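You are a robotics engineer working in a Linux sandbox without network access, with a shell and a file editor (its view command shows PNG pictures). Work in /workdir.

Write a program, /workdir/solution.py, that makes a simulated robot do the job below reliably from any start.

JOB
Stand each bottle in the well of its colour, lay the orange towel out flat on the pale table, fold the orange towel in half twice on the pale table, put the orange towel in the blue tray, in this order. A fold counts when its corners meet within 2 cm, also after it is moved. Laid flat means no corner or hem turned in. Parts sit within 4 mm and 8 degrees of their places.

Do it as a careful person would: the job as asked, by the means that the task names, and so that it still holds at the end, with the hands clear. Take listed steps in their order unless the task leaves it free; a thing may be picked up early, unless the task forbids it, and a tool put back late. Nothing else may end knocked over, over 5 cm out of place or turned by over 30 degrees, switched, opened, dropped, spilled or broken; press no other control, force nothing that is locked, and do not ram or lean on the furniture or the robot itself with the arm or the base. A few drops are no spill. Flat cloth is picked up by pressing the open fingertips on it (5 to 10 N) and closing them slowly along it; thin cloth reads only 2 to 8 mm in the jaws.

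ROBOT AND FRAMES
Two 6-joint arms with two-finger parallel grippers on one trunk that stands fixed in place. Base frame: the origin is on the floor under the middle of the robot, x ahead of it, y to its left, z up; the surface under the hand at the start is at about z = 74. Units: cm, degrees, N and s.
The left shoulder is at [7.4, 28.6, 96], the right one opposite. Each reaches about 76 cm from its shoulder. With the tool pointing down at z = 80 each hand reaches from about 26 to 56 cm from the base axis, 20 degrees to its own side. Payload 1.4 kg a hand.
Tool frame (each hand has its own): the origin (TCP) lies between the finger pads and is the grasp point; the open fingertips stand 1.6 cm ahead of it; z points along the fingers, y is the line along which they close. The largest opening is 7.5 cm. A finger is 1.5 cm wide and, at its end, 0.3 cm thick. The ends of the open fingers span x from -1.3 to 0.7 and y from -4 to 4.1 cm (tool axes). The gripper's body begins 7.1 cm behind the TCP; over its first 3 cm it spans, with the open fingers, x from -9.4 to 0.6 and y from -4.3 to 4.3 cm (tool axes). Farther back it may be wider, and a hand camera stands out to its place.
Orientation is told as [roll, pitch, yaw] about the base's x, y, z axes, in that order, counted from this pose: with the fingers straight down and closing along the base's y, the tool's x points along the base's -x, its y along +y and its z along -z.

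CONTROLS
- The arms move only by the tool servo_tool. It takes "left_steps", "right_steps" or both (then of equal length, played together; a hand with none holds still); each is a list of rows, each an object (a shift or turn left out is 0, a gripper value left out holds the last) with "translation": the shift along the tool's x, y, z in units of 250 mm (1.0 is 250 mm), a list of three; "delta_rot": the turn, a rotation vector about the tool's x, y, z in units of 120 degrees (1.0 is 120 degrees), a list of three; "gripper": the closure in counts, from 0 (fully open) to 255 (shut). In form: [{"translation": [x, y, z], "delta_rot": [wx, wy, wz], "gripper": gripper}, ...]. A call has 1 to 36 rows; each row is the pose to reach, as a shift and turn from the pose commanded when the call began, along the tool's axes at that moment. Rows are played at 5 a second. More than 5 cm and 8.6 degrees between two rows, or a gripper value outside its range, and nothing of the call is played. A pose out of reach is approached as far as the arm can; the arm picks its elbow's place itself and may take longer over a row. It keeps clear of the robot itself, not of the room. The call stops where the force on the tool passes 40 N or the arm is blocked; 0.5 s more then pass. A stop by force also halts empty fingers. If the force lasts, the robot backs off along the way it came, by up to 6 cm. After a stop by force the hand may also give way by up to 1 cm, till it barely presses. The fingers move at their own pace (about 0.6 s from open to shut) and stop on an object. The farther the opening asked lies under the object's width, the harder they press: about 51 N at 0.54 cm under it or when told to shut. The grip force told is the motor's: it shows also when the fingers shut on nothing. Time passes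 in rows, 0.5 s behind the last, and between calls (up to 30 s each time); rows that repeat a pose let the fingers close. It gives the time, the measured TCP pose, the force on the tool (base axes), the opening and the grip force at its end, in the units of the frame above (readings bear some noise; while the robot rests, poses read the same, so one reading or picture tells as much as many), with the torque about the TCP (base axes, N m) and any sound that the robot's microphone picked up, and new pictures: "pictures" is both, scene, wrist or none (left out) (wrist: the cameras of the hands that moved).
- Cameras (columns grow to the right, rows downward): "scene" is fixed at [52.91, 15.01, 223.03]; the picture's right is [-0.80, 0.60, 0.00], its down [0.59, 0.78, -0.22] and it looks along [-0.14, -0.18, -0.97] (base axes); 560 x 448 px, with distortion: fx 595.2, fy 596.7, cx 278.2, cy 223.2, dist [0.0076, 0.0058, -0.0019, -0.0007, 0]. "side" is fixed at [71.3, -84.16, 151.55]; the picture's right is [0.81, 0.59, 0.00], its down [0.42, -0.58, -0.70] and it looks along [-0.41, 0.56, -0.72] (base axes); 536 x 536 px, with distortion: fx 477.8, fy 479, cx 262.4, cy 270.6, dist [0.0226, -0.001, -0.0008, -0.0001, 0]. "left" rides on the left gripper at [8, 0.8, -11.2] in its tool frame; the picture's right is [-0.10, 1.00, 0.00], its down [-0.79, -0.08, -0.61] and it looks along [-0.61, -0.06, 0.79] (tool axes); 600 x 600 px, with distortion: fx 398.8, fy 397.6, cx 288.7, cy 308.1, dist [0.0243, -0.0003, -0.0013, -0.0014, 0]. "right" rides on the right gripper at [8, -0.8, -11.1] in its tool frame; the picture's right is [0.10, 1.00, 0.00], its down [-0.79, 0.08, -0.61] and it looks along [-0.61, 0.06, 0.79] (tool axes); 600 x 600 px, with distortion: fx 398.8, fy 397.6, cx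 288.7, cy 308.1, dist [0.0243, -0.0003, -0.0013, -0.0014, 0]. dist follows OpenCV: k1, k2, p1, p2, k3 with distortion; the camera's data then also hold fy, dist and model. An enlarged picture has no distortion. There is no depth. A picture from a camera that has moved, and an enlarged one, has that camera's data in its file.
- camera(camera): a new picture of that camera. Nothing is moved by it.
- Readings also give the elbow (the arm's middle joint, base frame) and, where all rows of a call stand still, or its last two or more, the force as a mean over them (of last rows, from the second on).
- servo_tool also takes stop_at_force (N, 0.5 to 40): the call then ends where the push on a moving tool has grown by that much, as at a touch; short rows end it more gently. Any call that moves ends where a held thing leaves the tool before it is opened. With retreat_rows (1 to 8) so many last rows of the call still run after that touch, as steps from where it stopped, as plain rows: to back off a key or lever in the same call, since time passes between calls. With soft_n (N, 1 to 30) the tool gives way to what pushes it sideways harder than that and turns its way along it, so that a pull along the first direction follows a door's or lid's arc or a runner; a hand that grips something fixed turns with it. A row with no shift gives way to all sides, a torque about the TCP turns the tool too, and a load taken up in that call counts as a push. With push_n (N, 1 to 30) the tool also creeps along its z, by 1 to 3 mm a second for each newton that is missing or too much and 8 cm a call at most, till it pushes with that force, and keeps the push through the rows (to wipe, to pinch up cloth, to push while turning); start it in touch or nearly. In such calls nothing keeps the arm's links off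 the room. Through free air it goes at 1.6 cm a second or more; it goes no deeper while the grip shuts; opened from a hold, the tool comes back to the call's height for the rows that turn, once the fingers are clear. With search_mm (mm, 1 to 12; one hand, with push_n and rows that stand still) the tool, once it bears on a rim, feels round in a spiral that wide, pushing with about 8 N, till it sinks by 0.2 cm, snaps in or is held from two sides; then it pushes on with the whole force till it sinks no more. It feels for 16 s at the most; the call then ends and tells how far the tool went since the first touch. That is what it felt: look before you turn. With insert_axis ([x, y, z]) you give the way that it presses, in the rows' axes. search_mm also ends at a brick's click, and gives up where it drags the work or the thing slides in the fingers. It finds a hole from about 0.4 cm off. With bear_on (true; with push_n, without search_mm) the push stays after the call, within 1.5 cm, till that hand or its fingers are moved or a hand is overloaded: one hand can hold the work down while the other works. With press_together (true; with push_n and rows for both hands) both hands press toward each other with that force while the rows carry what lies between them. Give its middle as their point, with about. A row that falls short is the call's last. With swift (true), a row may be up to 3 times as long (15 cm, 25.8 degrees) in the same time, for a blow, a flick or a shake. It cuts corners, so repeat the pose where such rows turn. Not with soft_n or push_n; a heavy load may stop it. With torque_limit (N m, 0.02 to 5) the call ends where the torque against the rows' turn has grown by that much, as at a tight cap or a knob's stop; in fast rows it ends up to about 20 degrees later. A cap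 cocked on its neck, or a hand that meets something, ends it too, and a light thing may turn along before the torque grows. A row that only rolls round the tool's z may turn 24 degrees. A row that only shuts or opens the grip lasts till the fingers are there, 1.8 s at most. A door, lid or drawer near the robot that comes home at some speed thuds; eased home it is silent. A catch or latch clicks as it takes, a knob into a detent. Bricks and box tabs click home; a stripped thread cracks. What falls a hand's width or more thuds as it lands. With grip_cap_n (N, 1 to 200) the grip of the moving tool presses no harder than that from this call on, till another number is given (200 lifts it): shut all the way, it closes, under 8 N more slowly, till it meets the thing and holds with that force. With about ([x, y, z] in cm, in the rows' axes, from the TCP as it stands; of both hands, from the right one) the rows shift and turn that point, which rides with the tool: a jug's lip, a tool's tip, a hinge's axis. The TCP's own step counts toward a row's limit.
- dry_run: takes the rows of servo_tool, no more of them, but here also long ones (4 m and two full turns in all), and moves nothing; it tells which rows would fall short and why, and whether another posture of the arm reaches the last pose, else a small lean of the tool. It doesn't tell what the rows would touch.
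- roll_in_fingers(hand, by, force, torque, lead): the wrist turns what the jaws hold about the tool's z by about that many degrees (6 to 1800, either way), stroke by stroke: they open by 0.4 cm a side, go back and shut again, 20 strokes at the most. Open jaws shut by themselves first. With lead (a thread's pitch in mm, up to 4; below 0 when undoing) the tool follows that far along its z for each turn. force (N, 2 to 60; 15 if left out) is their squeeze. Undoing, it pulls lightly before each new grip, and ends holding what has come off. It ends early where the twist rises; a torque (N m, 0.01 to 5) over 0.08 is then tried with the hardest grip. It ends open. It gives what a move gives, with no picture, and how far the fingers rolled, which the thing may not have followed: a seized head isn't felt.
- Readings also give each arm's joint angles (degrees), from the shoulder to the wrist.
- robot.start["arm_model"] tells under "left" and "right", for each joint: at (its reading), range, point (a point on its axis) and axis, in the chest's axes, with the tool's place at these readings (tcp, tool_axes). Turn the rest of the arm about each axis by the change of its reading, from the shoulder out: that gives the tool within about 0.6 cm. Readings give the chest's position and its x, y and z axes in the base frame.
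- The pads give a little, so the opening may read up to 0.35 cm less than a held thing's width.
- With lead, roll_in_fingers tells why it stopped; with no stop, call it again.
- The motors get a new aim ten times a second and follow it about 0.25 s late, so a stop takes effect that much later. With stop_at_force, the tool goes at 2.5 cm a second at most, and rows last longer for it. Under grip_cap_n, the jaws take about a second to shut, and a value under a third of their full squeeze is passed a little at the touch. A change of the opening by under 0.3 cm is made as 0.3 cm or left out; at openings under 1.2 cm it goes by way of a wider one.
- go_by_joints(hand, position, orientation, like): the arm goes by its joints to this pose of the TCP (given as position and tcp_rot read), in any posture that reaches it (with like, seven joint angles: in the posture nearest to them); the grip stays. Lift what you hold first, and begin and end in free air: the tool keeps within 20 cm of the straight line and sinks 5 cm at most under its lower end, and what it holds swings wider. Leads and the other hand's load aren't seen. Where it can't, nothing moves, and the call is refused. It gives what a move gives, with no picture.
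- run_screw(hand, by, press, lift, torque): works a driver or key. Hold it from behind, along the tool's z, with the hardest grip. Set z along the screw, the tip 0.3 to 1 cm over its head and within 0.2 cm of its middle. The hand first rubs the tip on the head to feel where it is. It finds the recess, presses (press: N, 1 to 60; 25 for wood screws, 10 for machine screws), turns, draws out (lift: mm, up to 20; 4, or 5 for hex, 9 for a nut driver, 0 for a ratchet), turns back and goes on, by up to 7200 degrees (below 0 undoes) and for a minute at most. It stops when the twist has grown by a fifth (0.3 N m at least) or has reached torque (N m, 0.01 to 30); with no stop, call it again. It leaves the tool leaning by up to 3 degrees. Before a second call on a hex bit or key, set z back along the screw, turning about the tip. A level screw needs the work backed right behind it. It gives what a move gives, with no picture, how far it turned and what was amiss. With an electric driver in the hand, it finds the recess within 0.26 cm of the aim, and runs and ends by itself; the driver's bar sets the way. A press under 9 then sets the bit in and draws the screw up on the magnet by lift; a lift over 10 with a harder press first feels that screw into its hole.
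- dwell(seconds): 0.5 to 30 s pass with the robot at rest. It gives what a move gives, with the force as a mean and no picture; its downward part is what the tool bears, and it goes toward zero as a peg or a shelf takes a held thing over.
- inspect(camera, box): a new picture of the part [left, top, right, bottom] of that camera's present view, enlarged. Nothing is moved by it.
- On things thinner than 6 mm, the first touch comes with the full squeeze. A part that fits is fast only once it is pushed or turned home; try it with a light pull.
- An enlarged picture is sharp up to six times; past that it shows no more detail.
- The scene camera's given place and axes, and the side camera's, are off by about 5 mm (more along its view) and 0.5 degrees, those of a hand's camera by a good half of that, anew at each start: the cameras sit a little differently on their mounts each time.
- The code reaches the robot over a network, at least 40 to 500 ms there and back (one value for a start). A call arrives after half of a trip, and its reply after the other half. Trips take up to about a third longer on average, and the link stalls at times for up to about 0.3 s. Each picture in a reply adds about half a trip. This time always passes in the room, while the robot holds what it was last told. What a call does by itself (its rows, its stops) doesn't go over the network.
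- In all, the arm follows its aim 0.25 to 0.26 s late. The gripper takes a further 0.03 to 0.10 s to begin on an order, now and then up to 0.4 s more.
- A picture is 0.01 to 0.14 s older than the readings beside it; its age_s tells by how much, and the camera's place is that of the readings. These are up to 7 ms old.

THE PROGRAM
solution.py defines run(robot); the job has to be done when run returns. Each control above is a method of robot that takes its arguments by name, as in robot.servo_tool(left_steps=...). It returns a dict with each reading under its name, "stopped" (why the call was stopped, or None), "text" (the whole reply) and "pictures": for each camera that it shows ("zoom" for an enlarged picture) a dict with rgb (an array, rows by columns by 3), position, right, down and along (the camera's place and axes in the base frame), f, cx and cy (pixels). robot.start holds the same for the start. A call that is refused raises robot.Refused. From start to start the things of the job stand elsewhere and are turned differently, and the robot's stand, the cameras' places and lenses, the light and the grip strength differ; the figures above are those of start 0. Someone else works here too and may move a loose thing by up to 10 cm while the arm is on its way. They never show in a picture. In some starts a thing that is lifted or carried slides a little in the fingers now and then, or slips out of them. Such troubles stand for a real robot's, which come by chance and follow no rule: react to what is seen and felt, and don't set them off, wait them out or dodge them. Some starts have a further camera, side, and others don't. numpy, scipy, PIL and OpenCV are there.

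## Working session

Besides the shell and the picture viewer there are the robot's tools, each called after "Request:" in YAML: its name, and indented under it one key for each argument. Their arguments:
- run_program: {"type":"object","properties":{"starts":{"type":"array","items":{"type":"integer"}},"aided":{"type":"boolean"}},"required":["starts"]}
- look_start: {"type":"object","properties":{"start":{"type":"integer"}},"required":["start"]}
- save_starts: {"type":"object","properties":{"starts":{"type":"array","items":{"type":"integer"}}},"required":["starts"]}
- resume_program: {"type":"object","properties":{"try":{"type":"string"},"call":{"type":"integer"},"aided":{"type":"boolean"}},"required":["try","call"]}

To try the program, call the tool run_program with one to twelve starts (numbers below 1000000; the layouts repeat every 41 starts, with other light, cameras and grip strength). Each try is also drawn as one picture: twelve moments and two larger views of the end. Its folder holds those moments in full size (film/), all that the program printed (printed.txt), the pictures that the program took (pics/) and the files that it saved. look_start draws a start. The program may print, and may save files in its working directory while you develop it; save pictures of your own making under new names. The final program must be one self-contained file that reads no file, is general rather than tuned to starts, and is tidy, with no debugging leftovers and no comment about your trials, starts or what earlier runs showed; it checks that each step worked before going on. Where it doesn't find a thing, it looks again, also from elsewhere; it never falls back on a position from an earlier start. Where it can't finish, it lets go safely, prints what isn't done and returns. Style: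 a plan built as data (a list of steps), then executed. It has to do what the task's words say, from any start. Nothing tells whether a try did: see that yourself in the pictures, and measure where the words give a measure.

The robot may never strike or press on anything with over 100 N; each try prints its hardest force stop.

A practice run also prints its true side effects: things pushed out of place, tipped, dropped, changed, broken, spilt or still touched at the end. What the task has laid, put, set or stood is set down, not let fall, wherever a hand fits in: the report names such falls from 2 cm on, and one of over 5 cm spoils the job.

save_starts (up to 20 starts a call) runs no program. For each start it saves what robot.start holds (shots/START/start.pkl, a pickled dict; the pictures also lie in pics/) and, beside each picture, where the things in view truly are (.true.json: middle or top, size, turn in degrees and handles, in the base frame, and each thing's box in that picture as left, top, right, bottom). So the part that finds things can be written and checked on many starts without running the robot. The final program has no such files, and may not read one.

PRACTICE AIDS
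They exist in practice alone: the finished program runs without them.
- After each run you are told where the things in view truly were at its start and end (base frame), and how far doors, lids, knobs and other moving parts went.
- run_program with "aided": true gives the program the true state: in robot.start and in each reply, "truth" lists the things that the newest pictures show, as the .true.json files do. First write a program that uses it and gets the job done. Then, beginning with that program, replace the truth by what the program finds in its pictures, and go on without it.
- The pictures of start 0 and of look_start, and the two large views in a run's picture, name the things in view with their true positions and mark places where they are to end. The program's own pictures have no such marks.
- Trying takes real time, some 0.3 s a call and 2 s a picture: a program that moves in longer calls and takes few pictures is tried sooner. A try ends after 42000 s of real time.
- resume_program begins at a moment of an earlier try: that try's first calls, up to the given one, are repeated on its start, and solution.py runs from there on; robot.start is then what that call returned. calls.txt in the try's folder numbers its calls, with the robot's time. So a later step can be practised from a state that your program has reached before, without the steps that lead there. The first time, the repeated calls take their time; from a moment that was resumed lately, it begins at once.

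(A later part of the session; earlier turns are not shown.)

View /workdir/viz/a.jpg

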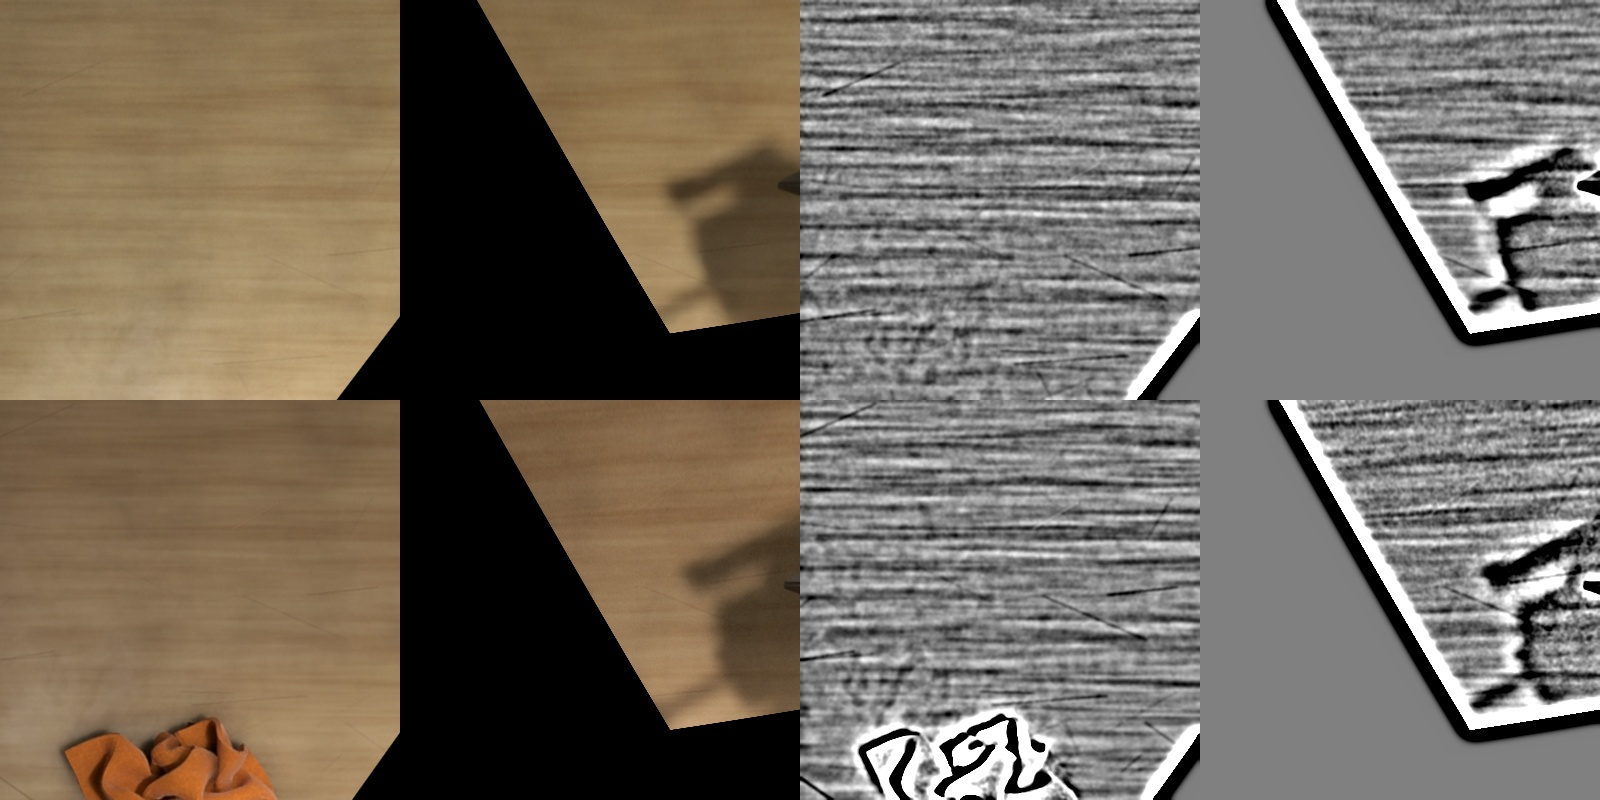

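```bash
cd /workdir; cat > dev/c2.py <<'E'
from c1 import *
import time,sys
from scipy.spatial.transform import Rotation as Rot
from scipy.optimize import least_squares
np.set_printoptions(precision=2,suppress=True,linewidth=170)
RES=.125;X0,X1,Y0,Y1=12,92,-60,60
GX,GY=np.meshgrid(np.arange(X0,X1,RES,dtype=np.float32),np.arange(Y0,Y1,RES,dtype=np.float32),indexing='ij')
def warp(p,img):
    K=np.array([[p['f'],0,p['cx']],[0,p.get('fy',p['f']),p['cy']],[0,0,1]])
    if 'dist' in p: img=cv2.undistort(img,K,p['dist'])
    R=np.array([p['right'],p['down'],p['along']])
    H=K@R@np.c_[[0,RES,0],[RES,0,0],np.array([X0,Y0,74])-p['position']]
    return cv2.warpPerspective(img,H,GX.shape[::-1],flags=cv2.INTER_LINEAR|cv2.WARP_INVERSE_MAP)
def grain(p,maxd=1e9):
    im=warp(p,p['rgb']).astype(np.float32)
    s=cv2.GaussianBlur(im,(0,0),1.5)+1
    a=np.log(s[...,0]/s[...,1]);b=np.log(s[...,1]/s[...,2])
    dx,dy=GX-p['position'][0],GY-p['position'][1]
    ok=(s[...,1]>25)&(a>.03)&(a<.5)&(b>.12)&(b<.85)&(dx*dx+dy*dy<maxd**2)&(dx*p['along'][0]+dy*p['along'][1]+(74-p['position'][2])*p['along'][2]>1)
    if ok.sum()<100: return im[...,0]*0,ok
    ok&=(abs(a-np.median(a[ok]))<.1)&(abs(b-np.median(b[ok]))<.2)
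    ok=cv2.erode(ok.astype(np.uint8),np.ones((7,7),np.uint8)).astype(np.float32)
    g=np.log(im.mean(2)+5)
    bl=lambda x,s:cv2.GaussianBlur(x*ok,(0,0),s)/(cv2.GaussianBlur(ok,(0,0),s)+1e-4)
    g=bl(g,.9)-bl(g,3)
    g=g/np.sqrt(bl(g*g,5)+1e-5)
    return g*ok,ok>0
def moved(p,v):
    r=Rot.from_rotvec(v[3:],degrees=True).as_matrix();q=dict(p)
    q['position']=p['position']+v[:3]
    for k in('right','down','along'):q[k]=r@p[k]
    return q
def matches(M,Mok,p,search,half=20,step=24):
    g,ok=grain(p,1.5*(p['position'][2]-74))
    full=cv2.blur((ok&Mok).astype(np.float32),(2*half+1,)*2)
    out=[];m=half+search
    for i in range(m,g.shape[0]-m,step):
        for j in range(m,g.shape[1]-m,step):
            if full[i,j]<.75: continue
            c=cv2.matchTemplate(M[i-m:i+m+1,j-m:j+m+1],g[i-half:i+half+1,j-half:j+half+1],cv2.TM_CCOEFF_NORMED)
            a,b=np.unravel_index(c.argmax(),c.shape)
            if c[a,b]<.4 or min(a,b)==0 or max(a,b)==2*search: continue
            sub=lambda l,c,r:.5*(l-r)/(l-2*c+r-1e-9)
            out.append((GX[i,j],GY[i,j],GX[i,j]+RES*(a-search+sub(*c[a-1:a+2,b])),GY[i,j]+RES*(b-search+sub(*c[a,b-1:b+2])),c[a,b]))
    return np.array(out,float).reshape(-1,5)
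def locate(M,Mok,p):
    q=p
    for search in (30,10,4):
        m=matches(M,Mok,q,search)
        if len(m)<8: return None,len(m),0,0
        H,inl=cv2.findHomography(m[:,:2],m[:,2:4],cv2.RANSAC,.3 if search>10 else .15)
        if H is None or inl.sum()<8: return None,len(m),0,0
        n=len(m);m=m[inl[:,0]>0]
        rays=np.c_[m[:,:2],np.full(len(m),74.)]-q['position']
        def res(v):
            r=Rot.from_rotvec(v[3:],degrees=True).apply(rays);c=q['position']+v[:3]
            return np.r_[(((c+r*((74-c[2])/r[:,2:]))[:,:2]-m[:,2:4])/[.02,.05]).ravel(),v/[1,1,1,3,3,3]]
        s=least_squares(res,np.zeros(6),loss='soft_l1');q=moved(q,s.x)
    return q,n,len(m),np.sqrt(np.diag(np.linalg.inv(s.jac.T@s.jac)))
if __name__=='__main__':
  D={}
  for s in (0,1,4,5,8,18,22,27):
    TR=loadtr(s);M=0;W=0
    for k in (2,3,4):
        g,ok=grain(TR[k][3]['zoom']);M=M+g;W=W+ok
    M=(M/np.maximum(W,1)).astype(np.float32);Mok=W>0
    for h in('left','right'):
        D[s,h]=[];t=time.time()
        for r in TR[:1]+TR[5:]:
            p=r[3][h];q,n,k,sd=locate(M,Mok,p)
            if q is None:
                if s==0:print(s,h,r[0],'fail',n)
                continue
            R0=np.array([p[a] for a in('right','down','along')]).T;R1=np.array([q[a] for a in('right','down','along')]).T
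            dR=R1@R0.T;tcp=np.array(r[1][h+'_position'])
            if s==0:print(s,h,r[0],n,k,'rot',Rot.from_matrix(dR).as_rotvec(degrees=True),'tcp',q['position']+dR@(tcp-p['position'])-tcp,'sd',sd[[0,3]])
            if k>.6*n and k>15: D[s,h].append((r[1],{a:b for a,b in p.items() if a!='rgb'},{a:b for a,b in q.items() if a!='rgb'},sd))
        print(s,h,len(D[s,h]),'good of 17',round((time.time()-t)/17,2),'s')
  pickle.dump(D,open('cal.pkl','wb'))
E
cd dev; python3 c2.py
```

```text
0 left 0 112 69 rot [-0.6  -4.66 -0.95] tcp [-0.27 -2.92  0.23] sd [0.02 0.04]
0 left 5 65 43 rot [ 1.35 -4.73 -0.81] tcp [ 0.33 -2.47  0.46] sd [0.03 0.07]
0 left 6 85 64 rot [ 1.01 -4.74 -1.  ] tcp [ 0.51 -2.14  0.17] sd [0.02 0.04]
0 left 7 113 92 rot [ 0.04 -4.44 -0.66] tcp [-0.36 -2.76  0.79] sd [0.01 0.04]
0 left 8 150 119 rot [ 0.55 -4.93 -0.47] tcp [-0.04 -2.65  0.63] sd [0.01 0.03]
0 left 9 fail 34
0 left 10 124 94 rot [-0.21 -4.92 -1.38] tcp [ 0.23 -2.77  0.22] sd [0.02 0.03]
0 left 11 87 74 rot [ 1.34 -4.07 -0.03] tcp [ 0.21 -2.09  1.07] sd [0.03 0.05]
0 left 12 101 88 rot [-0.06 -4.68 -0.56] tcp [-0.08 -2.87  0.76] sd [0.02 0.04]
0 left 13 84 62 rot [-0.33 -4.73 -1.03] tcp [ 0.02 -2.72  0.09] sd [0.02 0.05]
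0 left 14 96 74 rot [ 0.37 -4.46 -0.8 ] tcp [ 0.25 -2.66  0.9 ] sd [0.02 0.05]
0 left 15 99 76 rot [ 1.85 -4.5  -0.91] tcp [-0.04 -2.15  0.28] sd [0.02 0.05]
0 left 16 13 10 rot [8.05 3.54 1.78] tcp [ 1.7  -3.78  3.72] sd [0.29 0.65]
0 left 17 70 58 rot [ 1.05 -4.71 -0.99] tcp [ 0.35 -2.11  0.45] sd [0.02 0.05]
0 left 18 84 69 rot [ 1.16 -4.32 -0.22] tcp [ 0.11 -2.44  1.04] sd [0.02 0.05]
0 left 19 96 73 rot [-0.51 -4.9  -1.27] tcp [-0.18 -2.76  0.06] sd [0.02 0.03]
0 left 20 65 51 rot [-0.22 -4.64 -0.75] tcp [-0.28 -2.68  0.42] sd [0.02 0.06]
0 left 15 good of 17 0.39 s
0 right 0 170 134 rot [-1.53 -0.28 -0.65] tcp [-0.17 -2.17  0.68] sd [0.01 0.02]
0 right 5 84 76 rot [-1.09  0.31 -1.  ] tcp [-0.41 -2.06  0.62] sd [0.01 0.04]
0 right 6 101 88 rot [-1.08  0.2  -0.92] tcp [-0.42 -2.34  0.73] sd [0.02 0.04]
0 right 7 55 48 rot [-1.23 -0.23 -0.98] tcp [-0.35 -2.23  0.68] sd [0.03 0.05]
0 right 8 89 71 rot [-1.54 -0.15 -0.49] tcp [-0.05 -2.3   0.61] sd [0.02 0.03]
0 right 9 43 41 rot [-0.62  0.71 -1.19] tcp [-0.63 -2.21  0.42] sd [0.02 0.1 ]
0 right 10 146 132 rot [-1.1   0.56 -1.05] tcp [-0.29 -2.27  0.76] sd [0.01 0.02]
0 right 11 39 33 rot [-1.31  0.39 -0.9 ] tcp [-0.43 -2.25  0.47] sd [0.04 0.12]
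0 right 12 138 126 rot [-1.29 -0.07 -0.9 ] tcp [-0.24 -2.38  0.66] sd [0.01 0.03]
0 right 13 64 58 rot [-1.73  0.16 -0.51] tcp [-0.11 -2.29  0.45] sd [0.02 0.06]
0 right 14 50 45 rot [-1.38  0.6  -0.98] tcp [-0.39 -2.39  0.6 ] sd [0.03 0.05]
0 right 15 91 73 rot [-1.24 -0.15 -1.14] tcp [-0.3  -2.3   0.53] sd [0.02 0.06]
0 right 16 111 100 rot [-0.87  0.71 -1.01] tcp [-0.4  -2.32  0.45] sd [0.01 0.04]
0 right 17 33 28 rot [-0.89 -0.02 -1.37] tcp [-0.59 -2.15  0.34] sd [0.05 0.14]
0 right 18 72 63 rot [-1.5  -0.13 -1.05] tcp [-0.3  -2.34  0.48] sd [0.03 0.04]
0 right 19 30 28 rot [-1.46  0.24 -0.59] tcp [-0.33 -2.19  0.52] sd [0.02 0.11]
0 right 20 108 97 rot [-1.43  0.52 -1.74] tcp [-0.23 -2.43  0.23] sd [0.01 0.03]
0 right 17 good of 17 0.39 s
1 left 17 good of 17 0.36 s
1 right 17 good of 17 0.3 s
4 left 17 good of 17 0.4 s
4 right 16 good of 17 0.26 s
5 left 16 good of 17 0.34 s
5 right 13 good of 17 0.31 s
8 left 16 good of 17 0.31 s
8 right 16 good of 17 0.35 s
18 left 17 good of 17 0.39 s
18 right 17 good of 17 0.31 s
22 left 17 good of 17 0.39 s
22 right 16 good of 17 0.35 s
27 left 17 good of 17 0.33 s
27 right 15 good of 17 0.33 s
```

```bash
cd /workdir; cat > dev/c3.py <<'E'
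import sys;sys.path.insert(0,'../src')
from lib0 import *
from scipy.optimize import least_squares
D=pickle.load(open('cal.pkl','rb'))
PTS=np.array([[6,0,92],[8,0,96],[8,0,122.4],[32.5,0,128.4],[32.5,0,121],[32.5,0,121]]);AX=np.array([[0,0,1],[0,1,0],[0,1,0],[0,1,0],[1,0,0],[0,0,1.]])
Q0=np.array([0,0,90,90,0,0]);TCP=np.array([28.1,0,104.37])
def fk(h,q,full=False):
    R=np.eye(3);t=np.array([0,30.*SIDE[h],0]);F=[]
    rs=Rot.from_rotvec(AX*(q-Q0)[:,None],degrees=True).as_matrix()
    for P,a,r in zip(PTS,AX,rs):
        j=(R@P+t,R@a);t=R@(P-r@P)+t;R=R@r;F.append(j+(R,t))
    return F if full else (R@TCP+t,R@DOWN)
COM=[(1,1.47,[8,0,109.3]),(2,.98,[20,0,127.8]),(3,.467,[33,0,123]),(4,.4,[32.5,0,117.5]),(5,.7,[32.5,0,113])]
def grav(h,q):
    F=fk(h,q,True);tau=np.zeros(6)
    for k,m,c in COM:
        c=F[k][2]@c+F[k][3]
        for j in range(k+1): tau[j]+=np.cross(c-F[j][0],[0,0,-9.81*m/100])@F[j][1]
    return tau
ax=lambda p:np.array([p[a] for a in('right','down','along')]).T
if __name__=='__main__':
 for s in (0,1,4,5,8,18,22,27):
    obs={}
    for h in SIDE:
        obs[h]=[]
        for r,p,q,sd in D[s,h]:
            t=np.array(r[h+'_position']);R=rot('xyz',r[h+'_tcp_rot'])@DOWN;j=ik(h,t,R)
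            obs[h].append((j,grav(h,j),R.T@(p['position']-t),R.T@ax(p),q['position'],ax(q)))
    def res(x,show=False):
        out=[];g=x[:6];Rg=Rot.from_rotvec([g[4],g[5],g[2]],degrees=True).as_matrix();c=np.array([45,0,74])
        for k,h in enumerate(SIDE):
            v=x[6+18*k:24+18*k];e=[]
            for j,tau,cp,cR,mp,mR in obs[h]:
                t,R=fk(h,j+v[:6]+v[12:]*tau)
                Rm=Rg@mR@cR.T@Rot.from_rotvec(-v[9:12],degrees=True).as_matrix()
                tm=c+Rg@(mp-c)*(1+g[3]/100)+[g[0],g[1],0]-Rm@(cp+v[6:9])
                e.append(np.r_[tm-t,Rot.from_matrix(Rm@R.T).as_rotvec(degrees=True)])
                if show: e[-1]=np.r_[e[-1],ik(h,tm,Rm)-ik(h,t,R)]
            e=np.array(e)
            if show: print('  ',h,'off',v[:6],'cam',v[6:12],'sag',v[13:17],'\n        rms',e.std(0))
            out.append((e[:,:6]/[.1,.1,.1,.2,.2,.2]).ravel());out.append(v/np.r_[[2]*6,[.2]*3,[.3]*3,[.3]*6])
        out.append(g/[1.5,1.5,.5,.7,.05,.05])
        return np.concatenate(out)
    x=least_squares(res,np.zeros(42),max_nfev=6).x
    print(s,'map',x[:6]);res(x,True)
E
cd dev; time python3 c3.py
```

```text
0 map [ 0.58  0.8  -1.22 -0.46 -0.02  0.03]
   left off [-2.71  0.9  -0.91 -3.68  2.54  0.21] cam [-0.01  0.15 -0.35 -0.06 -0.29 -0.07] sag [-0.06  0.1   0.25  0.23] 
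        rms [0.06 0.07 0.06 0.15 0.09 0.19 0.1  0.26 0.42 0.27 0.15 0.22]
   right off [-1.31 -0.58 -0.13  0.59 -1.68 -0.55] cam [-0.01 -0.01 -0.3  -0.26 -0.19  0.02] sag [0.03 0.05 0.28 0.18] 
        rms [0.05 0.07 0.06 0.15 0.12 0.12 0.16 0.19 0.35 0.29 0.19 0.16]
1 map [-0.59 -0.44 -0.    0.17 -0.03  0.1 ]
   left off [-0.3   0.6  -0.31 -1.    0.06 -0.75] cam [ 0.08  0.26 -0.26 -0.34 -0.43 -0.11] sag [-0.04  0.06  0.41  0.17] 
        rms [0.06 0.09 0.1  0.27 0.14 0.18 0.17 0.25 0.44 0.39 0.26 0.25]
   right off [-0.53 -0.64 -0.42 -0.28  0.72 -0.2 ] cam [-0.21 -0.06 -0.35 -0.46  0.06  0.05] sag [0.03 0.12 0.24 0.13] 
        rms [0.04 0.1  0.08 0.23 0.13 0.17 0.26 0.19 0.44 0.4  0.3  0.26]
4 map [-1.26 -0.03 -0.52  0.06 -0.09  0.15]
   left off [-0.46  0.78 -0.17  0.46 -0.02 -2.45] cam [-0.28 -0.13  0.11 -0.09 -0.26  0.11] sag [-0.04 -0.03  0.4   0.14] 
        rms [0.05 0.07 0.1  0.28 0.18 0.19 0.18 0.26 0.44 0.32 0.31 0.15]
   right off [-0.43 -0.2  -0.74  1.64 -0.36 -0.26] cam [ 0.11  0.05 -0.05  0.23  0.24 -0.03] sag [0.02 0.13 0.2  0.01] 
        rms [0.04 0.08 0.03 0.18 0.08 0.14 0.18 0.13 0.17 0.1  0.2  0.15]
5 map [ 0.71 -1.73 -0.45 -0.35 -0.09  0.09]
   left off [-0.62 -0.25 -0.9  -2.01 -0.48  2.26] cam [ 0.13 -0.11 -0.21 -0.11 -0.42  0.01] sag [-0.01  0.24  0.27  0.26] 
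        rms [0.07 0.12 0.11 0.31 0.19 0.22 0.18 0.52 0.85 0.61 0.25 0.18]
   right off [ 0.25 -0.14 -0.27 -0.38 -2.68 -0.5 ] cam [-0.03 -0.21  0.26 -0.05  0.1   0.11] sag [0.02 0.04 0.36 0.33] 
        rms [0.04 0.11 0.09 0.2  0.11 0.13 0.3  0.21 0.44 0.4  0.27 0.34]
8 map [ 1.29 -1.75 -1.38  0.45  0.02  0.03]
   left off [-1.87  0.31 -0.73 -2.89  0.77 -1.65] cam [ 0.07 -0.33 -0.36  0.04 -0.11  0.19] sag [-0.01  0.09  0.13  0.27] 
        rms [0.05 0.14 0.05 0.21 0.1  0.18 0.23 0.31 0.54 0.34 0.25 0.35]
   right off [-0.47 -0.11 -1.03  1.   -2.78 -0.97] cam [ 0.29 -0.06 -0.2  -0.15  0.08  0.04] sag [0.02 0.14 0.3  0.07] 
        rms [0.05 0.07 0.08 0.19 0.12 0.15 0.16 0.23 0.48 0.35 0.22 0.19]
18 map [ 0.37  0.51  0.87 -0.26 -0.03  0.06]
   left off [ 1.5   0.18  0.24  1.01 -2.45 -1.4 ] cam [-0.12  0.4   0.29 -0.11  0.07 -0.17] sag [-0.01  0.08  0.41  0.23] 
        rms [0.07 0.07 0.06 0.15 0.09 0.14 0.12 0.12 0.2  0.17 0.14 0.11]
   right off [ 0.62 -0.4   0.57 -0.26 -0.21  0.03] cam [-0.19  0.19  0.37  0.08 -0.13 -0.08] sag [ 0.03 -0.05  0.36  0.28] 
        rms [0.03 0.07 0.05 0.16 0.09 0.14 0.22 0.14 0.27 0.22 0.24 0.22]
22 map [-2.11 -0.21 -0.34 -0.66 -0.03  0.09]
   left off [ 0.57 -0.45  0.96  1.25 -3.35 -2.7 ] cam [ 0.33  0.05 -0.03 -0.32 -0.22  0.05] sag [0.   0.08 0.32 0.14] 
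        rms [0.1  0.08 0.11 0.21 0.14 0.14 0.18 0.26 0.52 0.38 0.22 0.21]
   right off [-1.6  -0.23  1.13  3.92  2.2  -1.02] cam [-0.3   0.06  0.42  0.06  0.17  0.01] sag [ 0.07 -0.25  0.3   0.2 ] 
        rms [0.23 0.06 0.2  0.16 0.42 0.14 0.16 0.28 0.54 0.23 0.19 0.15]
27 map [ 0.07 -0.74  0.34  0.05 -0.01  0.18]
   left off [ 0.36  1.09 -0.67  0.44  0.21 -2.89] cam [ 0.22  0.17 -0.29 -0.01 -0.39 -0.01] sag [-0.07  0.09  0.48  0.18] 
        rms [0.07 0.12 0.16 0.29 0.24 0.23 0.34 0.17 0.4  0.41 0.36 0.32]
   right off [ 0.9  -0.21 -1.02 -0.66 -1.1  -3.08] cam [ 0.11  0.12 -0.31  0.16 -0.14  0.01] sag [0.01 0.18 0.2  0.19] 
        rms [0.05 0.08 0.06 0.2  0.12 0.16 0.18 0.21 0.32 0.23 0.26 0.21]
real	0m13.612s
user	0m17.454s
sys	0m0.124s
```

```bash
cd /workdir
cat > src/e3.py <<'E'
def run(robot):
    import sys,io,contextlib
    f=open('log.txt','w')
    with contextlib.redirect_stdout(f): go(robot)
    f.close()
def go(robot):
    b=Bot(robot)
    TR=[]
    def rec(o): TR.append((b.n,{k:v for k,v in b.last.items() if k not in('pictures','truth')},o.get('truth'),{c:{k:(cv2.imencode('.png',v)[1] if k=='rgb' else v) for k,v in p.items()} for c,p in o['pictures'].items()}))
    def zoom(P,rad,cam='scene'):
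        c=robot.start['pictures'][cam]
        d=np.array(P)-c['position'];u=c['cx']+c['f']*d@c['right']/(d@c['along']);v=c['cy']+c['f']*d@c['down']/(d@c['along']);r=rad*c['f']/(d@c['along'])
        rec(b.call('inspect',camera=cam,box=[max(0,int(u-r*1.25)),max(0,int(v-r)),min(560,int(u+r*1.25)),min(448,int(v+r))]))
    b.move({'left':[((17,12,101),tool(-60))],'right':[((30,-30,101),tool(0))]})
    for n in ('white bottle holder','red treatment bottle','yellow treatment bottle','purple treatment bottle'):
        zoom(thing(robot.start,n)['centre'],12 if 'holder' in n else 8)
    for spin,g in ((0,0),(0,255),(90,255)):
        R=tool(0,90,spin);p=np.array([62,-38,105.])
        b.go('right',p,R,grip=g,hold=3)
        zoom(p+R@[-3,0,-12],18)
    for p,R in (((20,15,76),tool(0)),((20,15,76),tool(-90)),((17,15,76),tool(-90)),((15,15,76),tool(-90)),((20,30,76),tool(90,45)),((20,30,76),tool(-90,-30)),((20,30,76),tool(0))):
        p0,R0=b.cmd['left'];rows=[]
        for z in (12,8,6,4,2,0):
            rows.append(dict(translation=(R0.T@(np.array(p)+[0,0,z]-p0)/25).tolist(),delta_rot=(Rot.from_matrix(R0.T@R).as_rotvec(degrees=True)/120).tolist()))
        o=robot.dry_run(left_steps=rows);print(p,margin('left',p,R),{k:v for k,v in o.items() if k not in('truth',)})
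    pickle.dump(TR,open('tr.pkl','wb'))
E
cat src/lib0.py src/e3.py > solution.py
```

```text
(no output)
```

Request:
run_program:
  starts: [5]
  aided: true

```text
start 5: the program ran to its end; ended at 17 s after 18 calls; force stops 0; side effects: none; picture: runs/005_start5/film.png
truly, at the start (base frame, cm): white bottle holder middle [46.7, 17.2, 76.3], turned 84.0 degrees; green treatment bottle middle [37.3, 15.7, 78.9], turned -4.0 degrees; blue treatment bottle middle [29.0, 34.2, 78.9], turned 99.0 degrees; yellow treatment bottle middle [23.8, 18.9, 75.4], turned 87.0 degrees; purple treatment bottle middle [32.3, 5.8, 75.4], turned 1.0 degrees; red treatment bottle middle [22.9, 27.0, 75.4], turned -88.0 degrees; orange towel middle [43.9, -14.3, 76.3], its own corners [[53.4, -16.0, 74.3], [47.9, -5.4, 74.3], [41.7, -1.5, 74.3], [32.6, -25.2, 74.4]], 29% lying open; pale table top [55.0, -29.2, 74.0], turned 90.0 degrees; towel tray top [40.7, -42.1, 74.4], turned -84.0 degrees; small project board middle [38.2, 22.9, 74.4], turned -89.0 degrees; blue tray middle [40.7, -42.1, 75.7], turned -84.0 degrees
truly, at the end (base frame, cm): white bottle holder middle [46.7, 17.2, 76.3], turned 84.0 degrees; green treatment bottle middle [37.3, 15.7, 78.9], turned -4.0 degrees; blue treatment bottle middle [29.0, 34.2, 78.9], turned 99.0 degrees; yellow treatment bottle middle [23.8, 18.9, 75.4], turned 87.0 degrees; purple treatment bottle middle [32.3, 5.8, 75.4], turned 1.0 degrees; red treatment bottle middle [22.9, 27.0, 75.4], turned -88.0 degrees; orange towel middle [43.9, -14.3, 76.3], its own corners [[53.4, -16.0, 74.3], [47.9, -5.4, 74.3], [41.7, -1.5, 74.3], [32.6, -25.2, 74.4]], 29% lying open; pale table top [55.0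, -29.2, 74.0], turned 90.0 degrees; towel tray top [40.7, -42.1, 74.4], turned -84.0 degrees; small project board middle [38.2, 22.9, 74.4], turned -89.0 degrees; blue tray middle [40.7, -42.1, 75.7], turned -84.0 degrees
```

```bash
cd /workdir; cut -c1-900 runs/005_start5/log.txt | tail -7; cat > dev/g.py <<'E'
from c1 import *
import sys;sys.path.insert(0,'../src')
from lib0 import *
TR=loadtr(5,'005')
def plane(p,o,a,b,ra,rb,s,step=2):
    A,B=np.meshgrid(np.arange(ra[0],ra[1],1/s),np.arange(rb[0],rb[1],1/s))
    im=cv2.remap(p['rgb'],project(p,o+A[...,None]*a+B[...,None]*b).astype(np.float32),None,cv2.INTER_CUBIC)
    im=(255*(im/255)**.6).astype(np.uint8);ov=im.copy()
    for u in range(ra[0],ra[1],step): x=int((u-ra[0])*s);ov[:,x]=(0,255,255);cv2.putText(im,str(u),(x,10),0,.35,(255,0,0));
    for u in range(rb[0],rb[1],step): x=int((u-rb[0])*s);ov[x]=(0,255,255);cv2.putText(im,str(u),(0,x),0,.35,(255,0,0))
    return cv2.addWeighted(im,.75,ov,.25,0)
ims=[]
for k in (4,5,6):
    r=TR[k][1];t=np.array(r['right_position']);R=rot('xyz',r['right_tcp_rot'])@DOWN
    if k<6: ims.append(plane(TR[k][3]['zoom'],t+R@[-4.4,0,0],R[:,2],R[:,1],(-30,4),(-12,12),16))
    else: ims.append(plane(TR[k][3]['zoom'],t,R[:,2],R[:,0],(-30,4),(-12,12),16))
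T=truth(5)
for k,n in ((1,'red'),(3,'purple')):
    t=T[n+' treatment bottle'];a=rot('z',t['yaw'])
    ims.append(plane(TR[k][3]['zoom'],np.array(t['centre'])+[-.9,1.6,0],a[:,0],a[:,1],(-6,6),(-4,4),45,1))
t=T['white bottle holder'];a=rot('z',t['yaw'])
ims.append(plane(TR[0][3]['zoom'],np.array(t['centre'])+[-.9,1.7,1.4],a[:,0],a[:,1],(-4,8),(-4,4),45,1))
montage(ims,3,'../viz/a.jpg')
E
cd dev; python3 g.py
```

```text
(20, 15, 76) 31.894001855166977 {'stopped': None, 'text': 'every row is in reach', 'every row is in reach': '', 'pictures': {}}
(20, 15, 76) 32.34103239012856 {'stopped': None, 'text': "left hand would fall short: row 2, 3, 4, 5, 6 (row 2: the arm would meet the robot's body; short by 3.8 cm and 0.0 degrees; no clear posture reaches the last pose from here; it does with the tool turned by [0.0, 30.0, 0.0] degrees about the base axes)", 'left hand would fall short': "row 2, 3, 4, 5, 6 (row 2: the arm would meet the robot's body; short by 3.8 cm and 0.0 degrees; no clear posture reaches the last pose from here; it does with the tool turned by [0.0, 30.0, 0.0] degrees about the base axes)", 'pictures': {}}
(17, 15, 76) 28.444075735801107 {'stopped': None, 'text': "left hand would fall short: row 2, 3, 4, 5, 6 (row 2: the arm would meet the robot's body; short by 3.8 cm and 0.0 degrees; no clear posture reaches the last pose from here)", 'left hand would fall short': "row 2, 3, 4, 5, 6 (row 2: the arm would meet the robot's body; short by 3.8 cm and 0.0 degrees; no clear posture reaches the last pose from here)", 'pictures': {}}
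(15, 15, 76) 26.275154473861676 {'stopped': None, 'text': "left hand would fall short: row 2, 3, 4, 5, 6 (row 2: the arm would meet the robot's body; short by 3.8 cm and 0.0 degrees; no clear posture reaches the last pose from here)", 'left hand would fall short': "row 2, 3, 4, 5, 6 (row 2: the arm would meet the robot's body; short by 3.8 cm and 0.0 degrees; no clear posture reaches the last pose from here)", 'pictures': {}}
(20, 30, 76) -13.139534179834413 {'stopped': None, 'text': 'left hand would fall short: row 1, 2, 3, 4, 5, 6 (row 1: joint 6 at its end (1 is at the shoulder); short by 2.3 cm and 16.0 degrees; no clear posture reaches the last pose from here)', 'left hand would fall short': 'row 1, 2, 3, 4, 5, 6 (row 1: joint 6 at its end (1 is at the shoulder); short by 2.3 cm and 16.0 degrees; no clear posture reaches the last pose from here)', 'pictures': {}}
(20, 30, 76) 24.731213011741062 {'stopped': None, 'text': "left hand would fall short: row 2, 3, 4, 5, 6 (row 2: the arm would meet the robot's body; short by 3.9 cm and 0.0 degrees; no clear posture reaches the last pose from here; it does with the tool turned by [0.0, 26.0, 15.0] degrees about the base axes)", 'left hand would fall short': "row 2, 3, 4, 5, 6 (row 2: the arm would meet the robot's body; short by 3.9 cm and 0.0 degrees; no clear posture reaches the last pose from here; it does with the tool turned by [0.0, 26.0, 15.0] degrees about the base axes)", 'pictures': {}}
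(20, 30, 76) 19.34285571199044 {'stopped': None, 'text': "left hand would fall short: row 1, 2, 3, 4, 5, 6 (row 1: the arm would meet the robot's body; short by 5.7 cm and 16.0 degrees; no clear posture reaches the last pose from here; it does with the tool turned by [-11.0, 11.0, 0.0] degrees about the base axes)", 'left hand would fall short': "row 1, 2, 3, 4, 5, 6 (row 1: the arm would meet the robot's body; short by 5.7 cm and 16.0 degrees; no clear posture reaches the last pose from here; it does with the tool turned by [-11.0, 11.0, 0.0] degrees about the base axes)", 'pictures': {}}
```

View /workdir/viz/a.jpg

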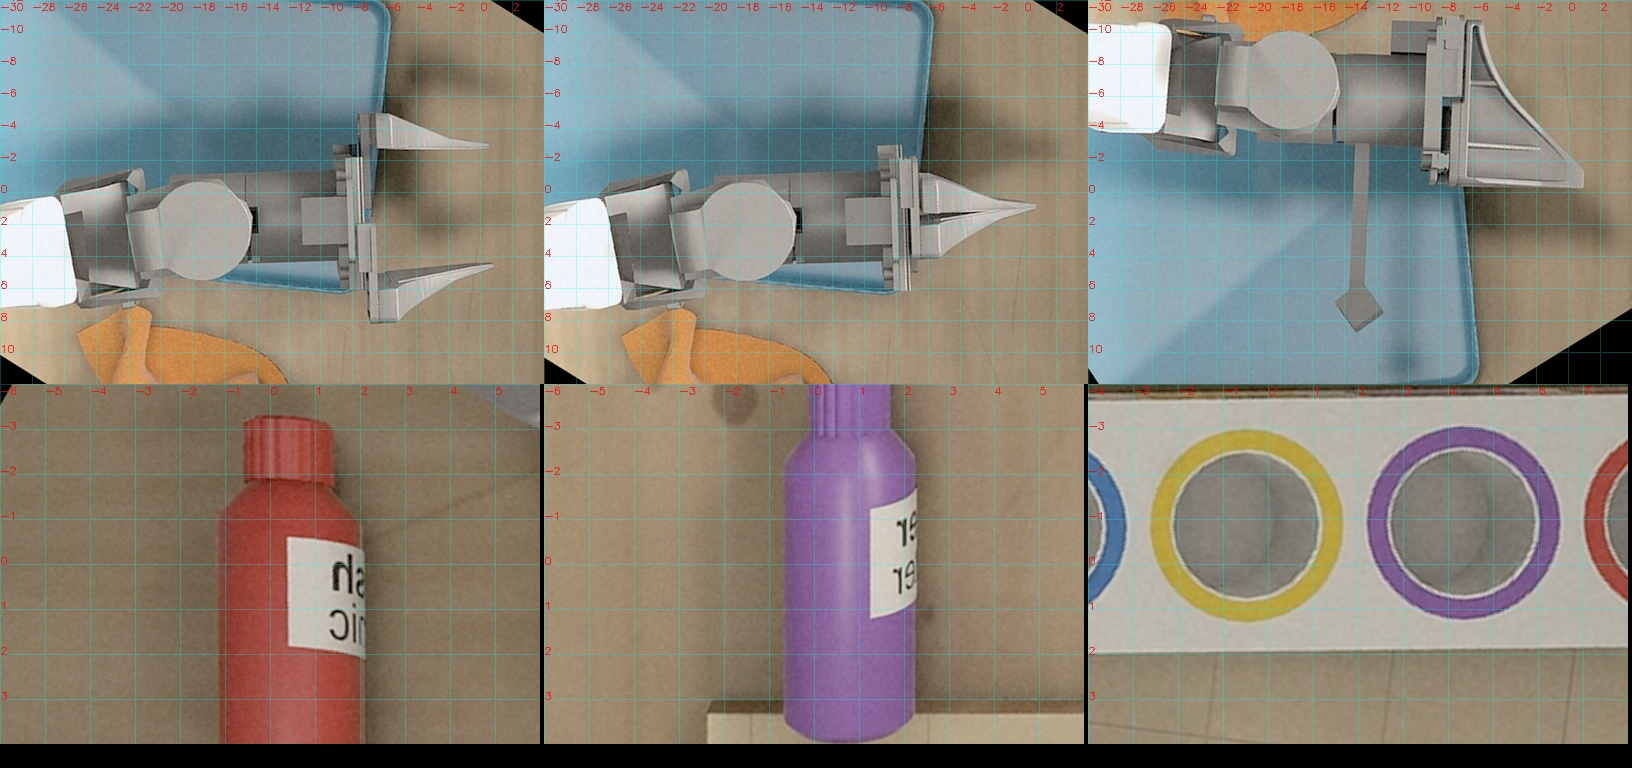

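```bash
cd /workdir
cat > dev/g2.py <<'E'
from c1 import *
S=range(30);Ds=[load(s) for s in S]
ims=[];L=[]
for z in (74,78,82,85,88,91):
    acc=np.mean([np.minimum(ortho(d['pictures']['scene'],-20,35,-60,60,.25,z).astype(float),255) for d in Ds],0).astype(np.uint8)
    acc=(255*(acc/255)**.6).astype(np.uint8)
    for x in range(-20,35,5): cv2.putText(acc,'-'+str(x),(0,int((35-x)*4)+3),0,.35,(255,255,0))
    ims.append(acc);L.append(z)
    g=np.mean([ortho(d['pictures']['scene'],5,25,-20,-8,.1,z).astype(float)@[1,0,-1] for d in Ds],0).mean(1);dg=np.abs(np.gradient(g));print(z,25-.1*dg.argmax(),dg.max())
for off in (0,2,4,6,8,10):
    acc=0;W=0
    for s,d in zip(S,Ds):
        t=truth(s)['pale table']['top']
        Z,X=np.meshgrid(np.arange(125,70,-.25),np.arange(-70,50,.25),indexing='ij')
        for c in('scene','side'):
            p=d['pictures'][c];im=cv2.remap(p['rgb'],project(p,np.stack([X+t[0],X*0+t[1]+78.25+off,Z],-1)).astype(np.float32),None,cv2.INTER_LINEAR)
            acc=acc+im.astype(float);W=W+(im.sum(2,keepdims=True)>0)
    ims.append((255*(acc/np.maximum(W,1)/255)**.5).astype(np.uint8));L.append(off)
montage(ims,3,'../viz/a.jpg',L)
E
cd dev; python3 g2.py
```

```text
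74 14.7 1.0901388888888874
78 16.7 1.2995833333333309
82 16.2 1.1113888888888876
85 18.9 1.0151388888888864
88 17.6 0.9129166666666659
91 18.3 0.8268055555555547
```

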